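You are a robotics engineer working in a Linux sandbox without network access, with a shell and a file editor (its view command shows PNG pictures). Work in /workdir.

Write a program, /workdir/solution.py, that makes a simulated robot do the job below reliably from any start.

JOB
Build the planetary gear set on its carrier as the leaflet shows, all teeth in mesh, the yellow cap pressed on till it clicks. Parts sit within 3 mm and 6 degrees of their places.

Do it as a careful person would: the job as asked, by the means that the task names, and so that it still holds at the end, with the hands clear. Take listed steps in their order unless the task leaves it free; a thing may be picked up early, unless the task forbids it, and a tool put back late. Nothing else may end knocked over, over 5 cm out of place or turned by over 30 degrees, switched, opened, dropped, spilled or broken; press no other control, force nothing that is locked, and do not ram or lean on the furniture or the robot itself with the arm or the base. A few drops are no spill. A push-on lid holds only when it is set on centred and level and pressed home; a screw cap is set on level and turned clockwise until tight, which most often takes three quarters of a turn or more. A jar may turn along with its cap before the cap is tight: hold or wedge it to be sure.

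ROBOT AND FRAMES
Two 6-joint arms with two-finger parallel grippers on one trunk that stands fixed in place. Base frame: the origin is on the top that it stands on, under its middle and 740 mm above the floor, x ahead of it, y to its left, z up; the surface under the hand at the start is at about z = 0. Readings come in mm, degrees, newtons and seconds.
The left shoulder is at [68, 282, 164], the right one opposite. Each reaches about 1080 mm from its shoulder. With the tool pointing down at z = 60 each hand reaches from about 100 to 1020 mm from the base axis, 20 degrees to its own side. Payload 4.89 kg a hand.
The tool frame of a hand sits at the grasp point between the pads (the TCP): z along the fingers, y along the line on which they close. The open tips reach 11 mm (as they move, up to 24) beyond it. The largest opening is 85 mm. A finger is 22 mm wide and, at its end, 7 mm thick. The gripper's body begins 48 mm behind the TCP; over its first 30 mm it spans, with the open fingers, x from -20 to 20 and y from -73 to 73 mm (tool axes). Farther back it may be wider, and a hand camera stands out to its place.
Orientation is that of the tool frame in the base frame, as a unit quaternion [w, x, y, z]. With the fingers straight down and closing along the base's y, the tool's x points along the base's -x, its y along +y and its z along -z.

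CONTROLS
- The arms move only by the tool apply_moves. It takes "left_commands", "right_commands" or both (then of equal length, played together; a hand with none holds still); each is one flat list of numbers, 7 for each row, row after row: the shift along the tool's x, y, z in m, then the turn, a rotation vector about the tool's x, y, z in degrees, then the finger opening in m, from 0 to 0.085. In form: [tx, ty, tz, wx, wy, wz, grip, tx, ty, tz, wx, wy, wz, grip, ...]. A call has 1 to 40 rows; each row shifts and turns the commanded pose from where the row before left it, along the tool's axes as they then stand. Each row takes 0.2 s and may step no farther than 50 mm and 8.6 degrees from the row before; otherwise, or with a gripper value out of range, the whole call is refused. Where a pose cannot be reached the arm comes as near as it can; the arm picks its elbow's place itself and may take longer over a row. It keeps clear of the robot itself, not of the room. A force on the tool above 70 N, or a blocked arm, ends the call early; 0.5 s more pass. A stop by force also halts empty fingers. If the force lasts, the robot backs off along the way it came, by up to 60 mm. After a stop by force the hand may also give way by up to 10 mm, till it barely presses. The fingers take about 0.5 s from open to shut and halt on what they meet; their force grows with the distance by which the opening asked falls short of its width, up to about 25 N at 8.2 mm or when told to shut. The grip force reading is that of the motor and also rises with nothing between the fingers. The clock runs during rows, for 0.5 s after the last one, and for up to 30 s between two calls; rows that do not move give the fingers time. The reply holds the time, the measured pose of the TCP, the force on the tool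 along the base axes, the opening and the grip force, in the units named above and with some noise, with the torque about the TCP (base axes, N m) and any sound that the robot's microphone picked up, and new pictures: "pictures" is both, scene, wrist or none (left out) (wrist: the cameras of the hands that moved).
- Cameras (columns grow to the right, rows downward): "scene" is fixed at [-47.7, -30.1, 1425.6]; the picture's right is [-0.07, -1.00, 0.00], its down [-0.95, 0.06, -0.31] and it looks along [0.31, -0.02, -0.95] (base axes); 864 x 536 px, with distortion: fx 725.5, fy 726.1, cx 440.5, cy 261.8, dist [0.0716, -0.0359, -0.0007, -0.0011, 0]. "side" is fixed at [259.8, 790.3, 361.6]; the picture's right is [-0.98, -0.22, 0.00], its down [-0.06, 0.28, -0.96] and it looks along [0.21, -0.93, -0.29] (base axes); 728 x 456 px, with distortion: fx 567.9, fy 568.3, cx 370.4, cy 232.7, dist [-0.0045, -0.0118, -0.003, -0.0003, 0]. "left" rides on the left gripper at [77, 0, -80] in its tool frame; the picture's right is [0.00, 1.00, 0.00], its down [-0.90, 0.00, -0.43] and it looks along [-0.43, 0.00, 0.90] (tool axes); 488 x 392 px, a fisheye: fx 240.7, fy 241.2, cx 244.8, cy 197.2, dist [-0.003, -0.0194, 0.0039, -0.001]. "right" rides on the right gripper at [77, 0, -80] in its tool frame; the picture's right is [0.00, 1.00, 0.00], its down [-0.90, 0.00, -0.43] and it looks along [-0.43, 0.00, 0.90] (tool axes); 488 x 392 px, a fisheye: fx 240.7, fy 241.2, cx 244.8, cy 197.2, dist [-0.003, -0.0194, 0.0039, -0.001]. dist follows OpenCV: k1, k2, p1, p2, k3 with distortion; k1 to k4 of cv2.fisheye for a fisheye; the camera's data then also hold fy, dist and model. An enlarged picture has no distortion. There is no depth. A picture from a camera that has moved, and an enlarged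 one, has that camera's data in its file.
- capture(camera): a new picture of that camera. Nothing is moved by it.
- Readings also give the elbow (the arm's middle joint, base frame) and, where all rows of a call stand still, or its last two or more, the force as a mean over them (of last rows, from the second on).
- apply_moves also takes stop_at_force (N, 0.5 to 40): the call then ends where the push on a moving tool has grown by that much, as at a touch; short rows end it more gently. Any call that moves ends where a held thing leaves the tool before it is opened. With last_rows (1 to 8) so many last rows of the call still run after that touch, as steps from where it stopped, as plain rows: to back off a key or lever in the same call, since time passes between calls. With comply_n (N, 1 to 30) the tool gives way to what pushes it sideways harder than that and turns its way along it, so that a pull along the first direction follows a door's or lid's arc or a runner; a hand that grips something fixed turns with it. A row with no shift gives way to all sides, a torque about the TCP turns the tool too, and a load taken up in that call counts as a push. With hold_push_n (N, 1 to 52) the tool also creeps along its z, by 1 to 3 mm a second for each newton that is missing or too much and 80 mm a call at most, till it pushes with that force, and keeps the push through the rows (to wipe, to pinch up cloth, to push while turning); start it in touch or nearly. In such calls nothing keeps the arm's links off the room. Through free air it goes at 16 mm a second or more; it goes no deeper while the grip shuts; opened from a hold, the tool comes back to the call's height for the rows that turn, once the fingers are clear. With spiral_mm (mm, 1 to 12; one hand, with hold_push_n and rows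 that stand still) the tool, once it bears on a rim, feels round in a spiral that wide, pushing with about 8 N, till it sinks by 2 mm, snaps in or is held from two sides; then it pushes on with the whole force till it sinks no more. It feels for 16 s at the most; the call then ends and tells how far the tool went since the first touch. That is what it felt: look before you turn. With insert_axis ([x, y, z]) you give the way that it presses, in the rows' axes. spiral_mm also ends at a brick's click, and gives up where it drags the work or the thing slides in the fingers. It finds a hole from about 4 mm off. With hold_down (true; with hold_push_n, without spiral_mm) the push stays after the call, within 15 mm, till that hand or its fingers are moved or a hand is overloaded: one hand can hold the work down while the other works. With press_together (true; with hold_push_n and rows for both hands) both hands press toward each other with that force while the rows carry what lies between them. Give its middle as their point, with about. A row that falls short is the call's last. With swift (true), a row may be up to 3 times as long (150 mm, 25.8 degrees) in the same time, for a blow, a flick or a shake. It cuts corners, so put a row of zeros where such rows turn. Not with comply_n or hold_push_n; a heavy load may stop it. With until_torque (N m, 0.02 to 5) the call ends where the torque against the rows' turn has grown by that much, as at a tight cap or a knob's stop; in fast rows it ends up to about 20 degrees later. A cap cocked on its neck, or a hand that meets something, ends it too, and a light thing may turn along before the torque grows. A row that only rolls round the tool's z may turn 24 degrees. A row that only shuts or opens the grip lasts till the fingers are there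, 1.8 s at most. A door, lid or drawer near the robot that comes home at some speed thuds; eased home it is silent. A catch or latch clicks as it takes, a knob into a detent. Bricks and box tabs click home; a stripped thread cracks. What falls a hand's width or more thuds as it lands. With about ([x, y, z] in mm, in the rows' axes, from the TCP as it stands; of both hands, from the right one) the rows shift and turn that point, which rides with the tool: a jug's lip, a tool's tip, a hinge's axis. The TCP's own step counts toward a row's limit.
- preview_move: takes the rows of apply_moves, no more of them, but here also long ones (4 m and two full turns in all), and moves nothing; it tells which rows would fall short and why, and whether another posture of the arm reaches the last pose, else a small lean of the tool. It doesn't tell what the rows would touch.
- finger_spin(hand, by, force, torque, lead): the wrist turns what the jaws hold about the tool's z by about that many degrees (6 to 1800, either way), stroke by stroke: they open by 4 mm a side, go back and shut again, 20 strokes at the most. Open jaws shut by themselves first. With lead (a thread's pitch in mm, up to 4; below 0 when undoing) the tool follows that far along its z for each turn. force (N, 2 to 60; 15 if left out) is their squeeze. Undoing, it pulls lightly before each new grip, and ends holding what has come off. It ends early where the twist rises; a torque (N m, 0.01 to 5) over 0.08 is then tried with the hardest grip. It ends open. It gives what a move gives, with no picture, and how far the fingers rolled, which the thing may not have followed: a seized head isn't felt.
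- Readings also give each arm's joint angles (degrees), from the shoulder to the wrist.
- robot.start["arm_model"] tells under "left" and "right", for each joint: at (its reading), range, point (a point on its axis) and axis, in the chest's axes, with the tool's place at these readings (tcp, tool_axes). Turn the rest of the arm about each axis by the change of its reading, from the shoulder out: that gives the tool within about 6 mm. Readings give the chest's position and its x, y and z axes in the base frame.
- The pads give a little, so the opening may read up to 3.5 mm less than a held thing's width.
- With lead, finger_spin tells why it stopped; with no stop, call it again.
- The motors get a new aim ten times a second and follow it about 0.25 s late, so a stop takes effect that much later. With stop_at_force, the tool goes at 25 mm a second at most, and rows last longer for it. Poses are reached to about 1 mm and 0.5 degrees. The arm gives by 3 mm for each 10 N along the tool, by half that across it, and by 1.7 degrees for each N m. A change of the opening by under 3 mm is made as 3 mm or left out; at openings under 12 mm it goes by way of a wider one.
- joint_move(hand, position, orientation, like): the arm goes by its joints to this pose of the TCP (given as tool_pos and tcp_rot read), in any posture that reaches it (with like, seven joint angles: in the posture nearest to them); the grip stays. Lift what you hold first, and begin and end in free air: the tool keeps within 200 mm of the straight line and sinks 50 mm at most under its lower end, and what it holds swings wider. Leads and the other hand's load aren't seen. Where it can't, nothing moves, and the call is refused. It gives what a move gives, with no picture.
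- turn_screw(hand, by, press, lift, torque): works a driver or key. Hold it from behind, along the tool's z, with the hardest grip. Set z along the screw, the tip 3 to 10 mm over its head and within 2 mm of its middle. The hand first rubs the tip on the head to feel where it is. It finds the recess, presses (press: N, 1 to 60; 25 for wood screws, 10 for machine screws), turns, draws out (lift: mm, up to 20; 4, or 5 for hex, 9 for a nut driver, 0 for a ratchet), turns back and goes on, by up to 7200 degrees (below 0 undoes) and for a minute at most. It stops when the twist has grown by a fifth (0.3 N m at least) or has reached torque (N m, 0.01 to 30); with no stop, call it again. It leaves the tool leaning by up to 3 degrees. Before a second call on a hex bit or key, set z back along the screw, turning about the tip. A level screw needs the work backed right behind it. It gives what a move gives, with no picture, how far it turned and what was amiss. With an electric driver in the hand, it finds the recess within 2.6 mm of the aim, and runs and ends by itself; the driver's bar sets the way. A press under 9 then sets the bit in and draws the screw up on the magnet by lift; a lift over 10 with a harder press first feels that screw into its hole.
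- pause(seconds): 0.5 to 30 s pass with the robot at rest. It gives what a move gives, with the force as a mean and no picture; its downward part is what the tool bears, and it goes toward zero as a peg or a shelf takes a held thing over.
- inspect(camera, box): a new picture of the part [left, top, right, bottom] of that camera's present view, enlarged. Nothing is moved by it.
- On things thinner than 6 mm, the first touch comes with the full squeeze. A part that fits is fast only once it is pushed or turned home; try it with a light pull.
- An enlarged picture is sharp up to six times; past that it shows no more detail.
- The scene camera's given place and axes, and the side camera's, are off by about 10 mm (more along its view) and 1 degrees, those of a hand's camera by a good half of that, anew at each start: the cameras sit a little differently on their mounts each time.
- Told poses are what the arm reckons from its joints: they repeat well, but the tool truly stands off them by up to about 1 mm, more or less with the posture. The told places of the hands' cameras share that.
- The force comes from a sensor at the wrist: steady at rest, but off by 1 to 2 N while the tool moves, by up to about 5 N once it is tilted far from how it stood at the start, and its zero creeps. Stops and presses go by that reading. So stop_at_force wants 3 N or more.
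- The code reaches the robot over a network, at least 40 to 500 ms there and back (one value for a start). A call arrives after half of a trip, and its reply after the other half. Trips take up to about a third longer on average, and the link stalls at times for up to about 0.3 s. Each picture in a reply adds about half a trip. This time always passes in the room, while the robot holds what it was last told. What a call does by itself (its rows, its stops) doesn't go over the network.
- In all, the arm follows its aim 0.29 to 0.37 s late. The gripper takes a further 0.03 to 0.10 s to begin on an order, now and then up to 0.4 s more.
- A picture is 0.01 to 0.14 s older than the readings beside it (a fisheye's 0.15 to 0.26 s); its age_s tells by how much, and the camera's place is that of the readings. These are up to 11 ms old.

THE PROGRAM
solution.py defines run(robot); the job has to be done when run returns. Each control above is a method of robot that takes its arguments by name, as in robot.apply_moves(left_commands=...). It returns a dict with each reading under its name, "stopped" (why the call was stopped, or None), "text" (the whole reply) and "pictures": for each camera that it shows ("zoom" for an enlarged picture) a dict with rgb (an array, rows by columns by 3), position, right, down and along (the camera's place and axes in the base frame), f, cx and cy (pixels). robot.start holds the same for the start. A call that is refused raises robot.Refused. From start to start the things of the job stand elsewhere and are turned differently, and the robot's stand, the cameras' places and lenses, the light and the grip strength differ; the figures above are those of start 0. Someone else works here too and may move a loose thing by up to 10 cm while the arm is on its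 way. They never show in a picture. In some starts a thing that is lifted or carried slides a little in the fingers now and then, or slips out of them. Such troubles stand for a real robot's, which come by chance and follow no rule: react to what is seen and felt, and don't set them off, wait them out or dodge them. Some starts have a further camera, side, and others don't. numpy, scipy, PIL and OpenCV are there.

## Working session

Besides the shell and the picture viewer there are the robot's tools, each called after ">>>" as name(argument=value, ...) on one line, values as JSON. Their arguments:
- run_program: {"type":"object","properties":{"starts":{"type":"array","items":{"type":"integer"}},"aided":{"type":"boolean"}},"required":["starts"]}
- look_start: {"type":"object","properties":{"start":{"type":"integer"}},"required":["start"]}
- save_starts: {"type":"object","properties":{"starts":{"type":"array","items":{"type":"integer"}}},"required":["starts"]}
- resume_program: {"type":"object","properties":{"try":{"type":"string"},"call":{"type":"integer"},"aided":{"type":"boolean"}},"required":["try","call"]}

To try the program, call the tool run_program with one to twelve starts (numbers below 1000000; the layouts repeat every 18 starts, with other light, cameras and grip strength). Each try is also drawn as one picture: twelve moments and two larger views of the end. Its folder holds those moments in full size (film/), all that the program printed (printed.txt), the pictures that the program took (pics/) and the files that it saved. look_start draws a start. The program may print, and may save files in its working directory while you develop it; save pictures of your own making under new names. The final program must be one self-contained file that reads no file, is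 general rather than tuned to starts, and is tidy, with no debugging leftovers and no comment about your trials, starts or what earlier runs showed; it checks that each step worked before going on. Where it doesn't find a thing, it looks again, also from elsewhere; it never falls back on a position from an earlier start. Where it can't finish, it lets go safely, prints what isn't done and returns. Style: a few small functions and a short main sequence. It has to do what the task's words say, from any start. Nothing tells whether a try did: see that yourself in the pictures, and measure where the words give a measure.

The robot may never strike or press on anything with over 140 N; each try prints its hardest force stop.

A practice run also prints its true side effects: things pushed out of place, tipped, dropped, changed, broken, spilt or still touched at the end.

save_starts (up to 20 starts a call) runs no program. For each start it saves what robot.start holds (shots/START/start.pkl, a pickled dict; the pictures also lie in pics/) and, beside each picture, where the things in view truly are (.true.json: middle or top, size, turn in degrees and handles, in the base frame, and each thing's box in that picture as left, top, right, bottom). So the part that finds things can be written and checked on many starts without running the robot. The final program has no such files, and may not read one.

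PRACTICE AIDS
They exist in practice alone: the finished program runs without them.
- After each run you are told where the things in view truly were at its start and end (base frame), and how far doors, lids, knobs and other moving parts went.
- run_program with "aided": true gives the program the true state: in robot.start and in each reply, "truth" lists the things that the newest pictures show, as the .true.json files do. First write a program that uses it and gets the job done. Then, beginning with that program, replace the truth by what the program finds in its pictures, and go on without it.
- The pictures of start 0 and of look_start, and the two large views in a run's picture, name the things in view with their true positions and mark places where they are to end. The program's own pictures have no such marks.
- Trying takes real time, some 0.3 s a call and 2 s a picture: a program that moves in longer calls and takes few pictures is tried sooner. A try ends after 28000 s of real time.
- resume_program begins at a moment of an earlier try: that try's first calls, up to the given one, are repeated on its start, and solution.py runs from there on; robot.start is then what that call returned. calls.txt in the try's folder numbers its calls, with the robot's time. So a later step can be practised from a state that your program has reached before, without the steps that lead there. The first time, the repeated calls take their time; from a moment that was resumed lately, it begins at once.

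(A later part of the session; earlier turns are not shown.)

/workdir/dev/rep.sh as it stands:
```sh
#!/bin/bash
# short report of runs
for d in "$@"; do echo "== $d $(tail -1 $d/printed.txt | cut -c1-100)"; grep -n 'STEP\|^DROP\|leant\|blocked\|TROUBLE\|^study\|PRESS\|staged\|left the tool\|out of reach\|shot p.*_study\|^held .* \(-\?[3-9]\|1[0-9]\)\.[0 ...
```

>>> run_program(starts=[300,301,302,303,304,305,306,307,308,309,310,311], aided=true)

```text
start 300: the program ran to its end; ended at 1194 s after 580 calls; force stops 0; side effects: none; picture: runs/032_start300/film.png
truly, at the start (base frame, mm): planet pin middle [327.0, 346.0, 26.0], turned -90.0 degrees; flanged bush middle [224.0, 400.0, 12.0], turned 0.0 degrees; planet gear middle [105.0, 18.0, 11.0], turned -22.0 degrees; planet pin middle [327.0, 292.0, 26.0], turned -90.0 degrees; flanged bush middle [333.0, 124.0, 12.0], turned 94.0 degrees; planet gear middle [413.0, -95.0, 11.0], turned -90.0 degrees; planet pin middle [327.0, 238.0, 26.0], turned -90.0 degrees; flanged bush middle [406.0, -12.0, 12.0], turned 54.0 degrees; planet gear middle [112.0, -72.0, 11.0], turned -127.0 degrees; planet pin middle [327.0, 184.0, 26.0], turned -90.0 degrees; flanged bush middle [231.0, 294.0, 24.0], turned -96.0 degrees; planet gear middle [133.0, -197.0, 11.0], turned -13.0 degrees; ring gear middle [293.0, -370.0, 15.0], turned -51.0 degrees; sun gear middle [142.0, 221.0, 36.0], turned 86.0 degrees; carrier plate middle [370.0, -190.0, 13.0], turned -90.0 degrees; ball bearing middle [422.0, 92.0, 5.0], turned -161.0 degrees
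truly, at the end (base frame, mm): planet pin middle [285.0, -40.0, 46.0], turned -150.0 degrees; flanged bush middle [285.0, -40.0, 46.0], turned -29.0 degrees; planet gear middle [285.0, 41.0, 48.0], turned 42.0 degrees; planet pin middle [245.0, 0.0, 46.0], turned -123.0 degrees; flanged bush middle [285.0, 40.0, 46.0], turned 120.0 degrees; planet gear middle [325.0, 0.0, 48.0], turned -70.0 degrees; planet pin middle [285.0, 40.0, 46.0], turned -123.0 degrees; flanged bush middle [325.0, 0.0, 46.0], turned 73.0 degrees; planet gear middle [244.0, 0.0, 48.0], turned -137.0 degrees; planet pin middle [325.0, 0.0, 46.0], turned -100.0 degrees; flanged bush middle [245.0, 0.0, 46.0], turned -114.0 degrees; planet gear middle [285.0, -40.0, 48.0], turned -26.0 degrees; ring gear middle [285.0, 0.0, 39.0], turned 18.0 degrees; sun gear middle [285.0, 0.0, 60.0], turned 105.0 degrees; carrier plate middle [285.0, 1.0, 62.0], turned -90.0 degrees; ball bearing middle [285.0, 0.0, 70.0], turned -160.0 degrees
Setback: the bush slipped out of the fingers.
Looking again: the bush is not in its place.
Looking again: the ring gear is not where it was.
Setback: the planet gear slipped out of the fingers.
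The gear set is built.

start 301: the program ran to its end; ended at 1336 s after 676 calls; force stops 0; side effects: none; picture: runs/032_start301/film.png
truly, at the start (base frame, mm): planet pin middle [427.0, 346.0, 26.0], turned -90.0 degrees; flanged bush middle [250.0, 216.0, 12.0], turned -17.0 degrees; planet gear middle [258.0, -8.0, 11.0], turned 149.0 degrees; planet pin middle [427.0, 292.0, 26.0], turned -90.0 degrees; flanged bush middle [497.0, 128.0, 12.0], turned 49.0 degrees; planet gear middle [150.0, 55.0, 11.0], turned 120.0 degrees; planet pin middle [427.0, 238.0, 26.0], turned -90.0 degrees; flanged bush middle [493.0, 287.0, 12.0], turned 18.0 degrees; planet gear middle [517.0, -93.0, 11.0], turned -7.0 degrees; planet pin middle [427.0, 184.0, 26.0], turned -90.0 degrees; flanged bush middle [292.0, 96.0, 12.0], turned 46.0 degrees; planet gear middle [154.0, -106.0, 11.0], turned -121.0 degrees; ring gear middle [409.0, -434.0, 11.0], turned -54.0 degrees; sun gear middle [262.0, 439.0, 36.0], turned -28.0 degrees; carrier plate middle [470.0, -190.0, 13.0], turned -90.0 degrees; ball bearing middle [224.0, 94.0, 5.0], turned 32.0 degrees
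truly, at the end (base frame, mm): planet pin middle [385.0, -40.0, 46.0], turned -136.0 degrees; flanged bush middle [344.0, 0.0, 46.0], turned -30.0 degrees; planet gear middle [384.0, 40.0, 48.0], turned 122.0 degrees; planet pin middle [345.0, 0.0, 46.0], turned -124.0 degrees; flanged bush middle [425.0, 0.0, 46.0], turned 37.0 degrees; planet gear middle [344.0, 0.0, 48.0], turned 145.0 degrees; planet pin middle [385.0, 40.0, 46.0], turned -122.0 degrees; flanged bush middle [385.0, -40.0, 46.0], turned -27.0 degrees; planet gear middle [425.0, 0.0, 48.0], turned 145.0 degrees; planet pin middle [425.0, 0.0, 46.0], turned -101.0 degrees; flanged bush middle [384.0, 40.0, 46.0], turned 61.0 degrees; planet gear middle [385.0, -40.0, 48.0], turned -147.0 degrees; ring gear middle [384.0, 0.0, 39.0], turned 112.0 degrees; sun gear middle [385.0, 0.0, 60.0], turned -66.0 degrees; carrier plate middle [384.0, 0.0, 62.0], turned -90.0 degrees; ball bearing middle [385.0, 0.0, 70.0], turned 47.0 degrees
Looking again: the fingers did not get hold of the ring gear.
Setback: the ring gear slipped out of the fingers.
Looking again: the fingers did not get hold of the planet gear.
Setback: the planet gear slipped out of the fingers.
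Looking again: the planet gear is not in its place.
Setback: the planet gear slipped out of the fingers.
Looking again: the planet gear is not in its place.
The gear set is built.

start 302: the program ran to its end; ended at 909 s after 514 calls; force stops 0; side effects: none; picture: runs/032_start302/film.png
truly, at the start (base frame, mm): planet pin middle [377.0, 396.0, 26.0], turned -90.0 degrees; flanged bush middle [198.0, 145.0, 12.0], turned 38.0 degrees; planet gear middle [84.0, -223.0, 11.0], turned 125.0 degrees; planet pin middle [377.0, 342.0, 26.0], turned -90.0 degrees; flanged bush middle [262.0, 478.0, 12.0], turned -89.0 degrees; planet gear middle [481.0, -16.0, 11.0], turned -43.0 degrees; planet pin middle [377.0, 288.0, 26.0], turned -90.0 degrees; flanged bush middle [309.0, 465.0, 12.0], turned -69.0 degrees; planet gear middle [472.0, 149.0, 11.0], turned -120.0 degrees; planet pin middle [377.0, 234.0, 26.0], turned -90.0 degrees; flanged bush middle [239.0, 71.0, 12.0], turned 6.0 degrees; planet gear middle [248.0, -130.0, 11.0], turned -1.0 degrees; ring gear middle [370.0, -353.0, 14.0], turned 118.0 degrees; sun gear middle [473.0, 225.0, 36.0], turned -105.0 degrees; carrier plate middle [420.0, -140.0, 13.0], turned -90.0 degrees; ball bearing middle [48.0, 171.0, 5.0], turned 55.0 degrees
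truly, at the end (base frame, mm): planet pin middle [336.0, 10.0, 46.0], turned -146.0 degrees; flanged bush middle [335.0, 90.0, 46.0], turned 54.0 degrees; planet gear middle [336.0, 10.0, 48.0], turned 79.0 degrees; planet pin middle [295.0, 50.0, 46.0], turned -136.0 degrees; flanged bush middle [336.0, 10.0, 46.0], turned -165.0 degrees; planet gear middle [376.0, 50.0, 48.0], turned -33.0 degrees; planet pin middle [335.0, 90.0, 46.0], turned -120.0 degrees; flanged bush middle [295.0, 50.0, 46.0], turned -138.0 degrees; planet gear middle [335.0, 90.0, 48.0], turned -124.0 degrees; planet pin middle [375.0, 50.0, 46.0], turned -104.0 degrees; flanged bush middle [376.0, 50.0, 46.0], turned -8.0 degrees; planet gear middle [295.0, 50.0, 48.0], turned 12.0 degrees; ring gear middle [335.0, 49.0, 39.0], turned 143.0 degrees; sun gear middle [335.0, 50.0, 60.0], turned -135.0 degrees; carrier plate middle [336.0, 50.0, 62.0], turned -89.0 degrees; ball bearing middle [335.0, 50.0, 70.0], turned 101.0 degrees
Looking again: the ring gear is not where it was.
The gear set is built.

start 303: the program ran to its end; ended at 1071 s after 550 calls; force stops 0; side effects: none; picture: runs/032_start303/film.png
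truly, at the start (base frame, mm): planet pin middle [427.0, 346.0, 26.0], turned -90.0 degrees; flanged bush middle [489.0, 371.0, 9.0], turned -87.0 degrees; planet gear middle [319.0, -264.0, 11.0], turned -59.0 degrees; planet pin middle [427.0, 292.0, 26.0], turned -90.0 degrees; flanged bush middle [358.0, 258.0, 24.0], turned -90.0 degrees; planet gear middle [195.0, 77.0, 11.0], turned 109.0 degrees; planet pin middle [427.0, 238.0, 26.0], turned -90.0 degrees; flanged bush middle [250.0, 182.0, 12.0], turned 134.0 degrees; planet gear middle [288.0, -130.0, 11.0], turned -92.0 degrees; planet pin middle [427.0, 184.0, 26.0], turned -90.0 degrees; flanged bush middle [337.0, 128.0, 12.0], turned 19.0 degrees; planet gear middle [365.0, -134.0, 11.0], turned 0.0 degrees; ring gear middle [259.0, -413.0, 9.0], turned 154.0 degrees; sun gear middle [269.0, 94.0, 36.0], turned 81.0 degrees; carrier plate middle [470.0, -190.0, 13.0], turned -90.0 degrees; ball bearing middle [533.0, 70.0, 5.0], turned 45.0 degrees
truly, at the end (base frame, mm): planet pin middle [384.0, -40.0, 46.0], turned -125.0 degrees; flanged bush middle [384.0, -40.0, 46.0], turned -167.0 degrees; planet gear middle [385.0, -41.0, 48.0], turned -37.0 degrees; planet pin middle [345.0, 1.0, 46.0], turned -122.0 degrees; flanged bush middle [345.0, 0.0, 46.0], turned -121.0 degrees; planet gear middle [385.0, 40.0, 48.0], turned 99.0 degrees; planet pin middle [385.0, 40.0, 46.0], turned -122.0 degrees; flanged bush middle [385.0, 40.0, 46.0], turned 133.0 degrees; planet gear middle [346.0, 0.0, 48.0], turned -104.0 degrees; planet pin middle [425.0, 0.0, 46.0], turned -102.0 degrees; flanged bush middle [425.0, 0.0, 46.0], turned 58.0 degrees; planet gear middle [425.0, -1.0, 48.0], turned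 7.0 degrees; ring gear middle [385.0, 0.0, 39.0], turned -91.0 degrees; sun gear middle [385.0, 0.0, 60.0], turned 92.0 degrees; carrier plate middle [386.0, 0.0, 62.0], turned -91.0 degrees; ball bearing middle [385.0, 0.0, 70.0], turned 30.0 degrees
Looking again: the bush is not where it was.
The gear set is built.

start 304: the program ran to its end; ended at 1085 s after 513 calls; force stops 0; side effects: none; picture: runs/032_start304/film.png
truly, at the start (base frame, mm): planet pin middle [427.0, 346.0, 26.0], turned -90.0 degrees; flanged bush middle [213.0, 102.0, 12.0], turned 123.0 degrees; planet gear middle [528.0, -51.0, 11.0], turned -180.0 degrees; planet pin middle [427.0, 292.0, 26.0], turned -90.0 degrees; flanged bush middle [541.0, 179.0, 12.0], turned -28.0 degrees; planet gear middle [308.0, -129.0, 11.0], turned 130.0 degrees; planet pin middle [427.0, 238.0, 26.0], turned -90.0 degrees; flanged bush middle [538.0, 234.0, 12.0], turned -57.0 degrees; planet gear middle [520.0, 63.0, 11.0], turned -141.0 degrees; planet pin middle [427.0, 184.0, 26.0], turned -90.0 degrees; flanged bush middle [283.0, 54.0, 12.0], turned -90.0 degrees; planet gear middle [143.0, 31.0, 11.0], turned 20.0 degrees; ring gear middle [210.0, -307.0, 9.0], turned 105.0 degrees; sun gear middle [218.0, 41.0, 36.0], turned -153.0 degrees; carrier plate middle [470.0, -190.0, 13.0], turned -90.0 degrees; ball bearing middle [250.0, 264.0, 12.0], turned 20.0 degrees
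truly, at the end (base frame, mm): planet pin middle [385.0, -40.0, 46.0], turned -138.0 degrees; flanged bush middle [385.0, 40.0, 46.0], turned 139.0 degrees; planet gear middle [385.0, 41.0, 48.0], turned -164.0 degrees; planet pin middle [345.0, 1.0, 46.0], turned -120.0 degrees; flanged bush middle [345.0, 0.0, 46.0], turned -58.0 degrees; planet gear middle [345.0, 0.0, 48.0], turned 129.0 degrees; planet pin middle [385.0, 40.0, 46.0], turned -104.0 degrees; flanged bush middle [385.0, -40.0, 46.0], turned -87.0 degrees; planet gear middle [425.0, 1.0, 48.0], turned -142.0 degrees; planet pin middle [425.0, 0.0, 46.0], turned -102.0 degrees; flanged bush middle [425.0, 1.0, 46.0], turned -105.0 degrees; planet gear middle [385.0, -40.0, 48.0], turned 16.0 degrees; ring gear middle [385.0, 0.0, 39.0], turned 137.0 degrees; sun gear middle [385.0, 0.0, 60.0], turned -138.0 degrees; carrier plate middle [386.0, 0.0, 62.0], turned -90.0 degrees; ball bearing middle [385.0, 0.0, 70.0], turned -30.0 degrees
Looking again: the bearing is not where it was.
The gear set is built.

start 305: the program ran to its end; ended at 1910 s after 981 calls; force stops 0; side effects: none; picture: runs/032_start305/film.png
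truly, at the start (base frame, mm): planet pin middle [427.0, 246.0, 26.0], turned -90.0 degrees; flanged bush middle [506.0, 285.0, 12.0], turned -117.0 degrees; planet gear middle [124.0, -92.0, 11.0], turned -91.0 degrees; planet pin middle [427.0, 192.0, 26.0], turned -90.0 degrees; flanged bush middle [468.0, 20.0, 12.0], turned 129.0 degrees; planet gear middle [317.0, -248.0, 11.0], turned 27.0 degrees; planet pin middle [427.0, 138.0, 26.0], turned -90.0 degrees; flanged bush middle [484.0, 102.0, 12.0], turned 172.0 degrees; planet gear middle [191.0, -231.0, 11.0], turned -41.0 degrees; planet pin middle [427.0, 84.0, 26.0], turned -90.0 degrees; flanged bush middle [247.0, -51.0, 12.0], turned -141.0 degrees; planet gear middle [554.0, -198.0, 11.0], turned 89.0 degrees; ring gear middle [325.0, -481.0, 14.0], turned 163.0 degrees; sun gear middle [146.0, -29.0, 36.0], turned -8.0 degrees; carrier plate middle [465.0, -291.0, 13.0], turned -88.0 degrees; ball bearing middle [325.0, 162.0, 17.0], turned -95.0 degrees
truly, at the end (base frame, mm): planet pin middle [385.0, -140.0, 46.0], turned -120.0 degrees; flanged bush middle [385.0, -140.0, 46.0], turned -162.0 degrees; planet gear middle [344.0, -100.0, 48.0], turned -145.0 degrees; planet pin middle [345.0, -100.0, 46.0], turned -39.0 degrees; flanged bush middle [425.0, -100.0, 46.0], turned 129.0 degrees; planet gear middle [425.0, -100.0, 48.0], turned 36.0 degrees; planet pin middle [385.0, -60.0, 46.0], turned -103.0 degrees; flanged bush middle [345.0, -100.0, 46.0], turned 143.0 degrees; planet gear middle [385.0, -60.0, 48.0], turned -55.0 degrees; planet pin middle [425.0, -100.0, 46.0], turned -106.0 degrees; flanged bush middle [384.0, -60.0, 46.0], turned -156.0 degrees; planet gear middle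 [385.0, -140.0, 48.0], turned 103.0 degrees; ring gear middle [385.0, -100.0, 39.0], turned -134.0 degrees; sun gear middle [385.0, -100.0, 60.0], turned -46.0 degrees; carrier plate middle [385.0, -101.0, 62.0], turned -90.0 degrees; ball bearing middle [385.0, -100.0, 70.0], turned -95.0 degrees
Setback: the pin slipped out of the fingers.
Looking again: the pin is not in its place.
Looking again: the ring gear is not where it was.
Setback: the planet gear slipped out of the fingers.
Looking again: the planet gear is not in its place.
Looking again: the fingers did not get hold of the planet gear.
Setback: the planet gear slipped out of the fingers.
Looking again: the planet gear is not in its place.
Looking again: the fingers did not get hold of the planet gear.
Looking again: the fingers did not get hold of the planet gear.
Setback: the planet gear slipped out of the fingers.
Looking again: the planet gear is not in its place.
Setback: the planet gear slipped out of the fingers.
Looking again: the planet gear is not in its place.
Setback: the carrier plate slipped out of the fingers.
Looking again: the carrier plate is not in its place.
The gear set is built.

start 306: the program ran to its end; ended at 975 s after 517 calls; force stops 0; side effects: none; picture: runs/032_start306/film.png
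truly, at the start (base frame, mm): planet pin middle [427.0, 246.0, 26.0], turned -90.0 degrees; flanged bush middle [403.0, 299.0, 12.0], turned 151.0 degrees; planet gear middle [501.0, -105.0, 11.0], turned 164.0 degrees; planet pin middle [427.0, 192.0, 26.0], turned -90.0 degrees; flanged bush middle [514.0, 27.0, 12.0], turned -74.0 degrees; planet gear middle [228.0, -132.0, 11.0], turned -2.0 degrees; planet pin middle [427.0, 138.0, 26.0], turned -90.0 degrees; flanged bush middle [181.0, 25.0, 12.0], turned 95.0 degrees; planet gear middle [313.0, -348.0, 11.0], turned -140.0 degrees; planet pin middle [427.0, 84.0, 26.0], turned -90.0 degrees; flanged bush middle [248.0, 62.0, 12.0], turned -112.0 degrees; planet gear middle [258.0, -1.0, 11.0], turned -165.0 degrees; ring gear middle [366.0, -514.0, 11.0], turned -146.0 degrees; sun gear middle [193.0, 148.0, 36.0], turned 118.0 degrees; carrier plate middle [468.0, -284.0, 13.0], turned -100.0 degrees; ball bearing middle [503.0, -40.0, 5.0], turned 11.0 degrees
truly, at the end (base frame, mm): planet pin middle [385.0, -140.0, 46.0], turned -123.0 degrees; flanged bush middle [385.0, -140.0, 46.0], turned 107.0 degrees; planet gear middle [426.0, -100.0, 48.0], turned 167.0 degrees; planet pin middle [345.0, -100.0, 46.0], turned -124.0 degrees; flanged bush middle [425.0, -100.0, 46.0], turned -93.0 degrees; planet gear middle [345.0, -100.0, 48.0], turned -14.0 degrees; planet pin middle [385.0, -60.0, 46.0], turned -105.0 degrees; flanged bush middle [345.0, -100.0, 46.0], turned 112.0 degrees; planet gear middle [385.0, -140.0, 48.0], turned -126.0 degrees; planet pin middle [425.0, -100.0, 46.0], turned -101.0 degrees; flanged bush middle [385.0, -60.0, 46.0], turned -102.0 degrees; planet gear middle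 [385.0, -60.0, 48.0], turned -171.0 degrees; ring gear middle [385.0, -100.0, 39.0], turned -98.0 degrees; sun gear middle [385.0, -100.0, 60.0], turned 139.0 degrees; carrier plate middle [385.0, -100.0, 62.0], turned -90.0 degrees; ball bearing middle [385.0, -100.0, 70.0], turned 16.0 degrees
Looking again: the bearing is not where it was.
The gear set is built.

start 307: the program ran to its end; ended at 859 s after 482 calls; force stops 0; side effects: none; picture: runs/032_start307/film.png
truly, at the start (base frame, mm): planet pin middle [427.0, 396.0, 26.0], turned -90.0 degrees; flanged bush middle [531.0, 298.0, 12.0], turned -1.0 degrees; planet gear middle [311.0, -107.0, 11.0], turned 170.0 degrees; planet pin middle [427.0, 342.0, 26.0], turned -90.0 degrees; flanged bush middle [362.0, 363.0, 24.0], turned 80.0 degrees; planet gear middle [206.0, 53.0, 11.0], turned 136.0 degrees; planet pin middle [427.0, 288.0, 26.0], turned -90.0 degrees; flanged bush middle [213.0, 364.0, 12.0], turned 51.0 degrees; planet gear middle [294.0, 169.0, 11.0], turned 165.0 degrees; planet pin middle [427.0, 234.0, 26.0], turned -90.0 degrees; flanged bush middle [219.0, 180.0, 12.0], turned -131.0 degrees; planet gear middle [137.0, -72.0, 11.0], turned 80.0 degrees; ring gear middle [382.0, -374.0, 11.0], turned 71.0 degrees; sun gear middle [175.0, 256.0, 36.0], turned 22.0 degrees; carrier plate middle [470.0, -140.0, 13.0], turned -90.0 degrees; ball bearing middle [272.0, 348.0, 17.0], turned 135.0 degrees
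truly, at the end (base frame, mm): planet pin middle [385.0, 10.0, 46.0], turned -135.0 degrees; flanged bush middle [385.0, 90.0, 46.0], turned -31.0 degrees; planet gear middle [345.0, 51.0, 48.0], turned -168.0 degrees; planet pin middle [345.0, 50.0, 46.0], turned -135.0 degrees; flanged bush middle [345.0, 50.0, 46.0], turned 35.0 degrees; planet gear middle [385.0, 90.0, 48.0], turned 147.0 degrees; planet pin middle [385.0, 90.0, 46.0], turned -120.0 degrees; flanged bush middle [385.0, 10.0, 46.0], turned 6.0 degrees; planet gear middle [425.0, 50.0, 48.0], turned 170.0 degrees; planet pin middle [425.0, 50.0, 46.0], turned -104.0 degrees; flanged bush middle [425.0, 50.0, 46.0], turned -116.0 degrees; planet gear middle [385.0, 10.0, 48.0], turned 57.0 degrees; ring gear middle [385.0, 50.0, 39.0], turned 90.0 degrees; sun gear middle [385.0, 50.0, 60.0], turned 22.0 degrees; carrier plate middle [385.0, 50.0, 62.0], turned -90.0 degrees; ball bearing middle [385.0, 50.0, 70.0], turned 105.0 degrees
The gear set is built.

start 308: the program ran to its end; ended at 946 s after 534 calls; force stops 0; side effects: none; picture: runs/032_start308/film.png
truly, at the start (base frame, mm): planet pin middle [427.0, 346.0, 26.0], turned -90.0 degrees; flanged bush middle [463.0, 235.0, 24.0], turned -77.0 degrees; planet gear middle [207.0, -117.0, 11.0], turned 66.0 degrees; planet pin middle [427.0, 292.0, 26.0], turned -90.0 degrees; flanged bush middle [333.0, 408.0, 9.0], turned 4.0 degrees; planet gear middle [302.0, -232.0, 11.0], turned -160.0 degrees; planet pin middle [427.0, 238.0, 26.0], turned -90.0 degrees; flanged bush middle [505.0, 390.0, 12.0], turned 94.0 degrees; planet gear middle [506.0, -9.0, 11.0], turned 150.0 degrees; planet pin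 middle [427.0, 184.0, 26.0], turned -90.0 degrees; flanged bush middle [239.0, -18.0, 12.0], turned 132.0 degrees; planet gear middle [614.0, -241.0, 11.0], turned -158.0 degrees; ring gear middle [301.0, -434.0, 9.0], turned 174.0 degrees; sun gear middle [449.0, 402.0, 36.0], turned -35.0 degrees; carrier plate middle [470.0, -190.0, 13.0], turned -90.0 degrees; ball bearing middle [524.0, 89.0, 5.0], turned -164.0 degrees
truly, at the end (base frame, mm): planet pin middle [386.0, -40.0, 46.0], turned -134.0 degrees; flanged bush middle [386.0, -40.0, 46.0], turned -105.0 degrees; planet gear middle [385.0, 40.0, 48.0], turned 51.0 degrees; planet pin middle [345.0, 0.0, 46.0], turned -125.0 degrees; flanged bush middle [385.0, 40.0, 46.0], turned 171.0 degrees; planet gear middle [345.0, 0.0, 48.0], turned -152.0 degrees; planet pin middle [385.0, 40.0, 46.0], turned -101.0 degrees; flanged bush middle [346.0, 0.0, 46.0], turned 53.0 degrees; planet gear middle [426.0, 0.0, 48.0], turned 143.0 degrees; planet pin middle [425.0, 0.0, 46.0], turned -112.0 degrees; flanged bush middle [426.0, 0.0, 46.0], turned 105.0 degrees; planet gear middle [386.0, -40.0, 48.0], turned -129.0 degrees; ring gear middle [386.0, 0.0, 39.0], turned -129.0 degrees; sun gear middle [385.0, 0.0, 60.0], turned -85.0 degrees; carrier plate middle [386.0, 0.0, 62.0], turned -180.0 degrees; ball bearing middle [386.0, 0.0, 70.0], turned -180.0 degrees
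Looking again: the bush is not where it was.
The gear set is built.

start 309: the program ran to its end; ended at 1138 s after 548 calls; force stops 0; side effects: none; picture: runs/032_start309/film.png
truly, at the start (base frame, mm): planet pin middle [427.0, 446.0, 26.0], turned -90.0 degrees; flanged bush middle [202.0, 258.0, 12.0], turned -147.0 degrees; planet gear middle [251.0, 58.0, 11.0], turned -42.0 degrees; planet pin middle [427.0, 392.0, 26.0], turned -90.0 degrees; flanged bush middle [491.0, 425.0, 12.0], turned -47.0 degrees; planet gear middle [249.0, 138.0, 11.0], turned 161.0 degrees; planet pin middle [427.0, 338.0, 26.0], turned -90.0 degrees; flanged bush middle [546.0, 200.0, 12.0], turned 86.0 degrees; planet gear middle [412.0, -361.0, 11.0], turned -71.0 degrees; planet pin middle [427.0, 284.0, 26.0], turned -90.0 degrees; flanged bush middle [205.0, 392.0, 12.0], turned -77.0 degrees; planet gear middle [127.0, -60.0, 11.0], turned 176.0 degrees; ring gear middle [199.0, -257.0, 9.0], turned -85.0 degrees; sun gear middle [521.0, 507.0, 36.0], turned 142.0 degrees; carrier plate middle [472.0, -92.0, 13.0], turned -89.0 degrees; ball bearing middle [333.0, 316.0, 17.0], turned 147.0 degrees
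truly, at the end (base frame, mm): planet pin middle [385.0, 60.0, 46.0], turned -143.0 degrees; flanged bush middle [386.0, 140.0, 46.0], turned -143.0 degrees; planet gear middle [425.0, 98.0, 48.0], turned -30.0 degrees; planet pin middle [345.0, 100.0, 46.0], turned -146.0 degrees; flanged bush middle [385.0, 60.0, 46.0], turned -112.0 degrees; planet gear middle [386.0, 140.0, 48.0], turned 174.0 degrees; planet pin middle [386.0, 140.0, 46.0], turned -124.0 degrees; flanged bush middle [425.0, 99.0, 46.0], turned 69.0 degrees; planet gear middle [386.0, 60.0, 48.0], turned -18.0 degrees; planet pin middle [425.0, 99.0, 46.0], turned -170.0 degrees; flanged bush middle [345.0, 100.0, 46.0], turned -128.0 degrees; planet gear middle [345.0, 99.0, 48.0], turned 161.0 degrees; ring gear middle [384.0, 101.0, 39.0], turned -46.0 degrees; sun gear middle [384.0, 100.0, 60.0], turned 79.0 degrees; carrier plate middle [385.0, 100.0, 62.0], turned -90.0 degrees; ball bearing middle [384.0, 100.0, 70.0], turned 117.0 degrees
Setback: the planet gear slipped out of the fingers.
Looking again: the planet gear is not in its place.
The gear set is built.

start 310: the program ran to its end; ended at 972 s after 559 calls; force stops 0; side effects: none; picture: runs/032_start310/film.png
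truly, at the start (base frame, mm): planet pin middle [427.0, 346.0, 26.0], turned -90.0 degrees; flanged bush middle [300.0, 268.0, 24.0], turned 119.0 degrees; planet gear middle [253.0, -37.0, 11.0], turned -105.0 degrees; planet pin middle [427.0, 292.0, 26.0], turned -90.0 degrees; flanged bush middle [396.0, 137.0, 12.0], turned -99.0 degrees; planet gear middle [276.0, -155.0, 11.0], turned 134.0 degrees; planet pin middle [427.0, 238.0, 26.0], turned -90.0 degrees; flanged bush middle [250.0, 297.0, 12.0], turned 52.0 degrees; planet gear middle [147.0, 34.0, 11.0], turned -50.0 degrees; planet pin middle [427.0, 184.0, 26.0], turned -90.0 degrees; flanged bush middle [494.0, 49.0, 12.0], turned 143.0 degrees; planet gear middle [140.0, -216.0, 11.0], turned 162.0 degrees; ring gear middle [231.0, -369.0, 9.0], turned 104.0 degrees; sun gear middle [552.0, 296.0, 18.0], turned 108.0 degrees; carrier plate middle [470.0, -190.0, 13.0], turned -90.0 degrees; ball bearing middle [549.0, -14.0, 5.0], turned -86.0 degrees
truly, at the end (base frame, mm): planet pin middle [385.0, -40.0, 46.0], turned -134.0 degrees; flanged bush middle [345.0, 0.0, 46.0], turned 89.0 degrees; planet gear middle [424.0, 0.0, 48.0], turned -123.0 degrees; planet pin middle [345.0, 0.0, 46.0], turned -121.0 degrees; flanged bush middle [385.0, 41.0, 46.0], turned -114.0 degrees; planet gear middle [385.0, 41.0, 48.0], turned 148.0 degrees; planet pin middle [385.0, 41.0, 46.0], turned -122.0 degrees; flanged bush middle [385.0, -40.0, 46.0], turned 22.0 degrees; planet gear middle [346.0, 1.0, 48.0], turned -32.0 degrees; planet pin middle [425.0, 0.0, 46.0], turned -104.0 degrees; flanged bush middle [424.0, 0.0, 46.0], turned 112.0 degrees; planet gear middle [385.0, -40.0, 48.0],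 turned 148.0 degrees; ring gear middle [385.0, 0.0, 39.0], turned 121.0 degrees; sun gear middle [385.0, 0.0, 60.0], turned -2.0 degrees; carrier plate middle [385.0, 1.0, 62.0], turned -90.0 degrees; ball bearing middle [385.0, 0.0, 70.0], turned -72.0 degrees
Looking again: the sun gear is not where it was.
The gear set is built.

start 311: the program ran to its end; ended at 828 s after 480 calls; force stops 0; side effects: none; picture: runs/032_start311/film.png
truly, at the start (base frame, mm): planet pin middle [427.0, 346.0, 26.0], turned -90.0 degrees; flanged bush middle [484.0, 145.0, 12.0], turned -61.0 degrees; planet gear middle [351.0, -136.0, 11.0], turned -58.0 degrees; planet pin middle [427.0, 292.0, 26.0], turned -90.0 degrees; flanged bush middle [286.0, 66.0, 12.0], turned -24.0 degrees; planet gear middle [252.0, -3.0, 11.0], turned -105.0 degrees; planet pin middle [427.0, 238.0, 26.0], turned -90.0 degrees; flanged bush middle [166.0, 159.0, 12.0], turned 69.0 degrees; planet gear middle [512.0, 37.0, 11.0], turned 170.0 degrees; planet pin middle [427.0, 184.0, 26.0], turned -90.0 degrees; flanged bush middle [251.0, -101.0, 12.0], turned 64.0 degrees; planet gear middle [173.0, 66.0, 11.0], turned 96.0 degrees; ring gear middle [202.0, -242.0, 9.0], turned -113.0 degrees; sun gear middle [239.0, 308.0, 36.0], turned 99.0 degrees; carrier plate middle [470.0, -190.0, 13.0], turned -90.0 degrees; ball bearing middle [329.0, 278.0, 17.0], turned 19.0 degrees
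truly, at the end (base frame, mm): planet pin middle [385.0, -40.0, 46.0], turned -133.0 degrees; flanged bush middle [385.0, 40.0, 46.0], turned -91.0 degrees; planet gear middle [346.0, 0.0, 48.0], turned -33.0 degrees; planet pin middle [345.0, 0.0, 46.0], turned -139.0 degrees; flanged bush middle [425.0, 0.0, 46.0], turned -39.0 degrees; planet gear middle [385.0, 40.0, 48.0], turned -100.0 degrees; planet pin middle [385.0, 40.0, 46.0], turned -120.0 degrees; flanged bush middle [385.0, -40.0, 46.0], turned 84.0 degrees; planet gear middle [426.0, 0.0, 48.0], turned 169.0 degrees; planet pin middle [425.0, 0.0, 46.0], turned -104.0 degrees; flanged bush middle [345.0, 0.0, 46.0], turned 47.0 degrees; planet gear middle [385.0, -40.0, 48.0], turned 124.0 degrees; ring gear middle [385.0, 0.0, 39.0], turned -97.0 degrees; sun gear middle [385.0, 0.0, 60.0], turned 90.0 degrees; carrier plate middle [386.0, 0.0, 62.0], turned -90.0 degrees; ball bearing middle [385.0, 0.0, 70.0], turned 5.0 degrees
The gear set is built.
```

```bash
cd /workdir; rm -rf /tmp/src_032; cp -r src /tmp/src_032; N=60 dev/rep.sh runs/032_start305 runs/032_start309 | cut -c1-150; grep -h PRESS runs/032*/log.txt | tr '\n' ';'
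```

```text
== runs/032_start305 The gear set is built.
 s2 120: l t268 [380.3 23.3 102.4] open 0.0 29.1 SLIP row 7
 s2 121:T the pin slipped out of the fingers [379.8 23.6 55.1]
 s2 159:study pin [398.9 81.7 11. ] 0.4 [404.0 112.4 15.6] tilt 87.8 yaw -101.2 p039 [pin, [399, 90, 17], 90]
 s8 351:T the ring gear is not where it was [ 324.3 -482.1 8.5 ]
 s8 385:study ring gear [ 324.3 -482.1 8.5 ] 0.7 [ 325.5 -481.3 5.8] tilt 4.5 yaw -106.9 p091 
 s9 435: r t674 [ 424.7 -100.4 129. ] open 0.0 29.4 SLIP row 9
 s9 436:T the planet gear slipped out of the fingers [ 424.5 -100.6 89.4]
 s9 484:study planet gear [ 578.5 -157.5 11. ] 0.4 [ 597.8 -156.3 8.6] tilt 1.2 yaw -50.6 p120 [planet gear, [598, -156, 11], 180]
 s9 503:T the fingers did not get hold of the planet gear [ 598.7 -156.4 17.4]
 s9 537:study planet gear [ 578.5 -149.5 11. ] 0.4 [ 597.6 -156.6 8.8] tilt 0.4 yaw -50.7 p142 [planet gear, [598, -156, 11], 180]
 s11 627: r t915 [161.9 -93.3 127.9] open 0.0 29.4 SLIP row 4
 s11 628:T the planet gear slipped out of the fingers [161.3 -93.6 88.8]
 s11 666:study planet gear [ 578.5 -157.5 11. ] 0.0 [ 598.9 -149.9 17.7 ] tilt 85.5 yaw -169.0 p174 [planet gear, [598, -156, 11], 180]
 s11 671:study planet gear [ 598.4 -177.4 11. ] 0.0 [ 598.6 -144.2 24.2] tilt 97.0 yaw -159.2 p176 [planet gear, [598, -156, 11], 180]
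 s11 677:study planet gear [ 95.6 -73.7 11. ] 0.8 [105.7 -86.7 -0.3] tilt 1.1 yaw -54.9 p178 [planet gear, [598, -156, 11], 180]
 s12 733:T the fingers did not get hold of the planet gear [ 597.7 -156.6 19.4]
 s12 767:study planet gear [ 586.4 -137.6 11. ] 0.4 [ 597.6 -156.2 8.1] tilt 1.9 yaw -50.8 p205 [planet gear, [598, -156, 11], 180]
 s12 772:study planet gear [ 378.9 -508.5 11. ] 0.2 [ 391.6 -506.3 17.8] tilt 87.2 yaw 156.5 p207 [planet gear, [598, -156, 11], 180]
 s12 777:study planet gear [ 398.9 -492.5 11. ] 0.1 [ 393.8 -505.3 18.2] tilt 89.6 yaw 156.0 p209 [planet gear, [598, -156, 11], 180]
 s12 782:study planet gear [ 578.5 -165.5 11. ] 0.4 [ 597.7 -156.6 22. ] tilt 178.1 yaw -102.9 p211 [planet gear, [598, -156, 11], 180]
 s12 801:T the fingers did not get hold of the planet gear [ 597.8 -156.6 19.1]
 s12 835:study planet gear [ 378.9 -480.6 11. ] 0.1 [ 392.3 -504.6 18.6] tilt 90.6 yaw 151.1 p233 [planet gear, [598, -156, 11], 180]
 s12 840:study planet gear [ 370.9 -420.8 11. ] 0.0 [ 370.8 -459.5 21.6] tilt 111.7 yaw 52.4 p235 [planet gear, [598, -156, 11], 180]
 s12 845:study planet gear [ 598.4 -177.4 11. ] 0.4 [ 597.8 -156.7 21.5] tilt 179.9 yaw 103.4 p237 [planet gear, [598, -156, 11], 180]
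 s12 850:study planet gear [ 586.4 -137.6 11. ] 0.4 [ 598.5 -156.1 7.8] tilt 3.0 yaw -5.6 p239 [planet gear, [598, -156, 11], 180]
 s12 854:PLAN planet gear [ 597.8 -156.7 21.5] tilt 179.9 yaw 103.4 | right [ 586.4 -158.4 29.4] tilt 31.9 yaw 8.5 staged
 s12 866: r t1338 [ 535.2 -192.2 97.5] open 0.0 28.4 SLIP row 26
 s12 867:T the planet gear slipped out of the fingers [ 533.4 -198.5 85.3]
 s12 905:study planet gear [ 502.6 -241.3 11. ] 0.5 [ 521.0 -249.5 22.1] tilt 179.8 yaw 108.9 p261 [planet gear, [521, -249, 11], 180]
 s12 909:PLAN planet gear [ 521.0 -249.5 22.1] tilt 179.8 yaw 108.9 | right [ 512.2 -256.8 30.0] tilt 31.8 yaw 39.9 staged
 s12 920: r t1455 [ 516.6 -237. 78.2] open 0.0 30.4 SLIP row 5
 s12 921:T the planet gear slipped out of the fingers [ 522.2 -229.6 68.1]
 s12 959:study planet gear [ 458.7 -177.4 11. ] 0.4 [ 449.8 -195.4 23.1] tilt 89.7 yaw 21.0 p283 [planet gear, [460, -190, 22], 90]
 s12 964:PLAN planet gear [ 449.8 -195.4 23.1] tilt 89.7 yaw 21.0 | left [ 471.3 -182.2 36.7] tilt 41.7 yaw -148.4 staged
 s12 987:PLAN planet gear [ 535.5 -145.4 21.9 ] tilt 90.0 yaw 100.0 | right [ 524.5 -122.4 33.1] tilt 43.0 yaw -56.2 staged
 s14 1084:T the carrier plate slipped out of the fingers [ 464.8 -291.4 31.2]
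 s14 1122:study carrier plate [ 465.4 -291.4 13. ] 0.9 [ 463.1 -290.1 10.6] tilt 0.2 yaw 92.2 p321 
 s17 1208:PRESS 25 0.0 True
== runs/032_start309 The gear set is built.
 s12 474: r t793 [ 401.4 -197.1 127.7] open 0.0 33.1 SLIP row 7
 s12 475:T the planet gear slipped out of the fingers [ 401.3 -197.4 88.3]
 s12 513:study planet gear [ 406.9 -265.2 11. ] 0.8 [ 406.9 -265. -1. ] tilt 0.1 yaw 55.3 p095 
 s17 684:PRESS 25 2.5 True
 s17 687:PRESS 40 2.4 True
PRESS 25 1.6 True;PRESS 25 0.5 True;PRESS 25 0.8 True;PRESS 25 0.7 True;PRESS 25 1.3 True;PRESS 25 0.0 True;PRESS 25 0.4 True;PRESS 25 0.7 True;PRESS 25 2.0 True;PRESS 25 2.5 True;PRESS 40 2.4 True;PRESS 25 -0.1 True;PRESS 25 0.3 True;
```

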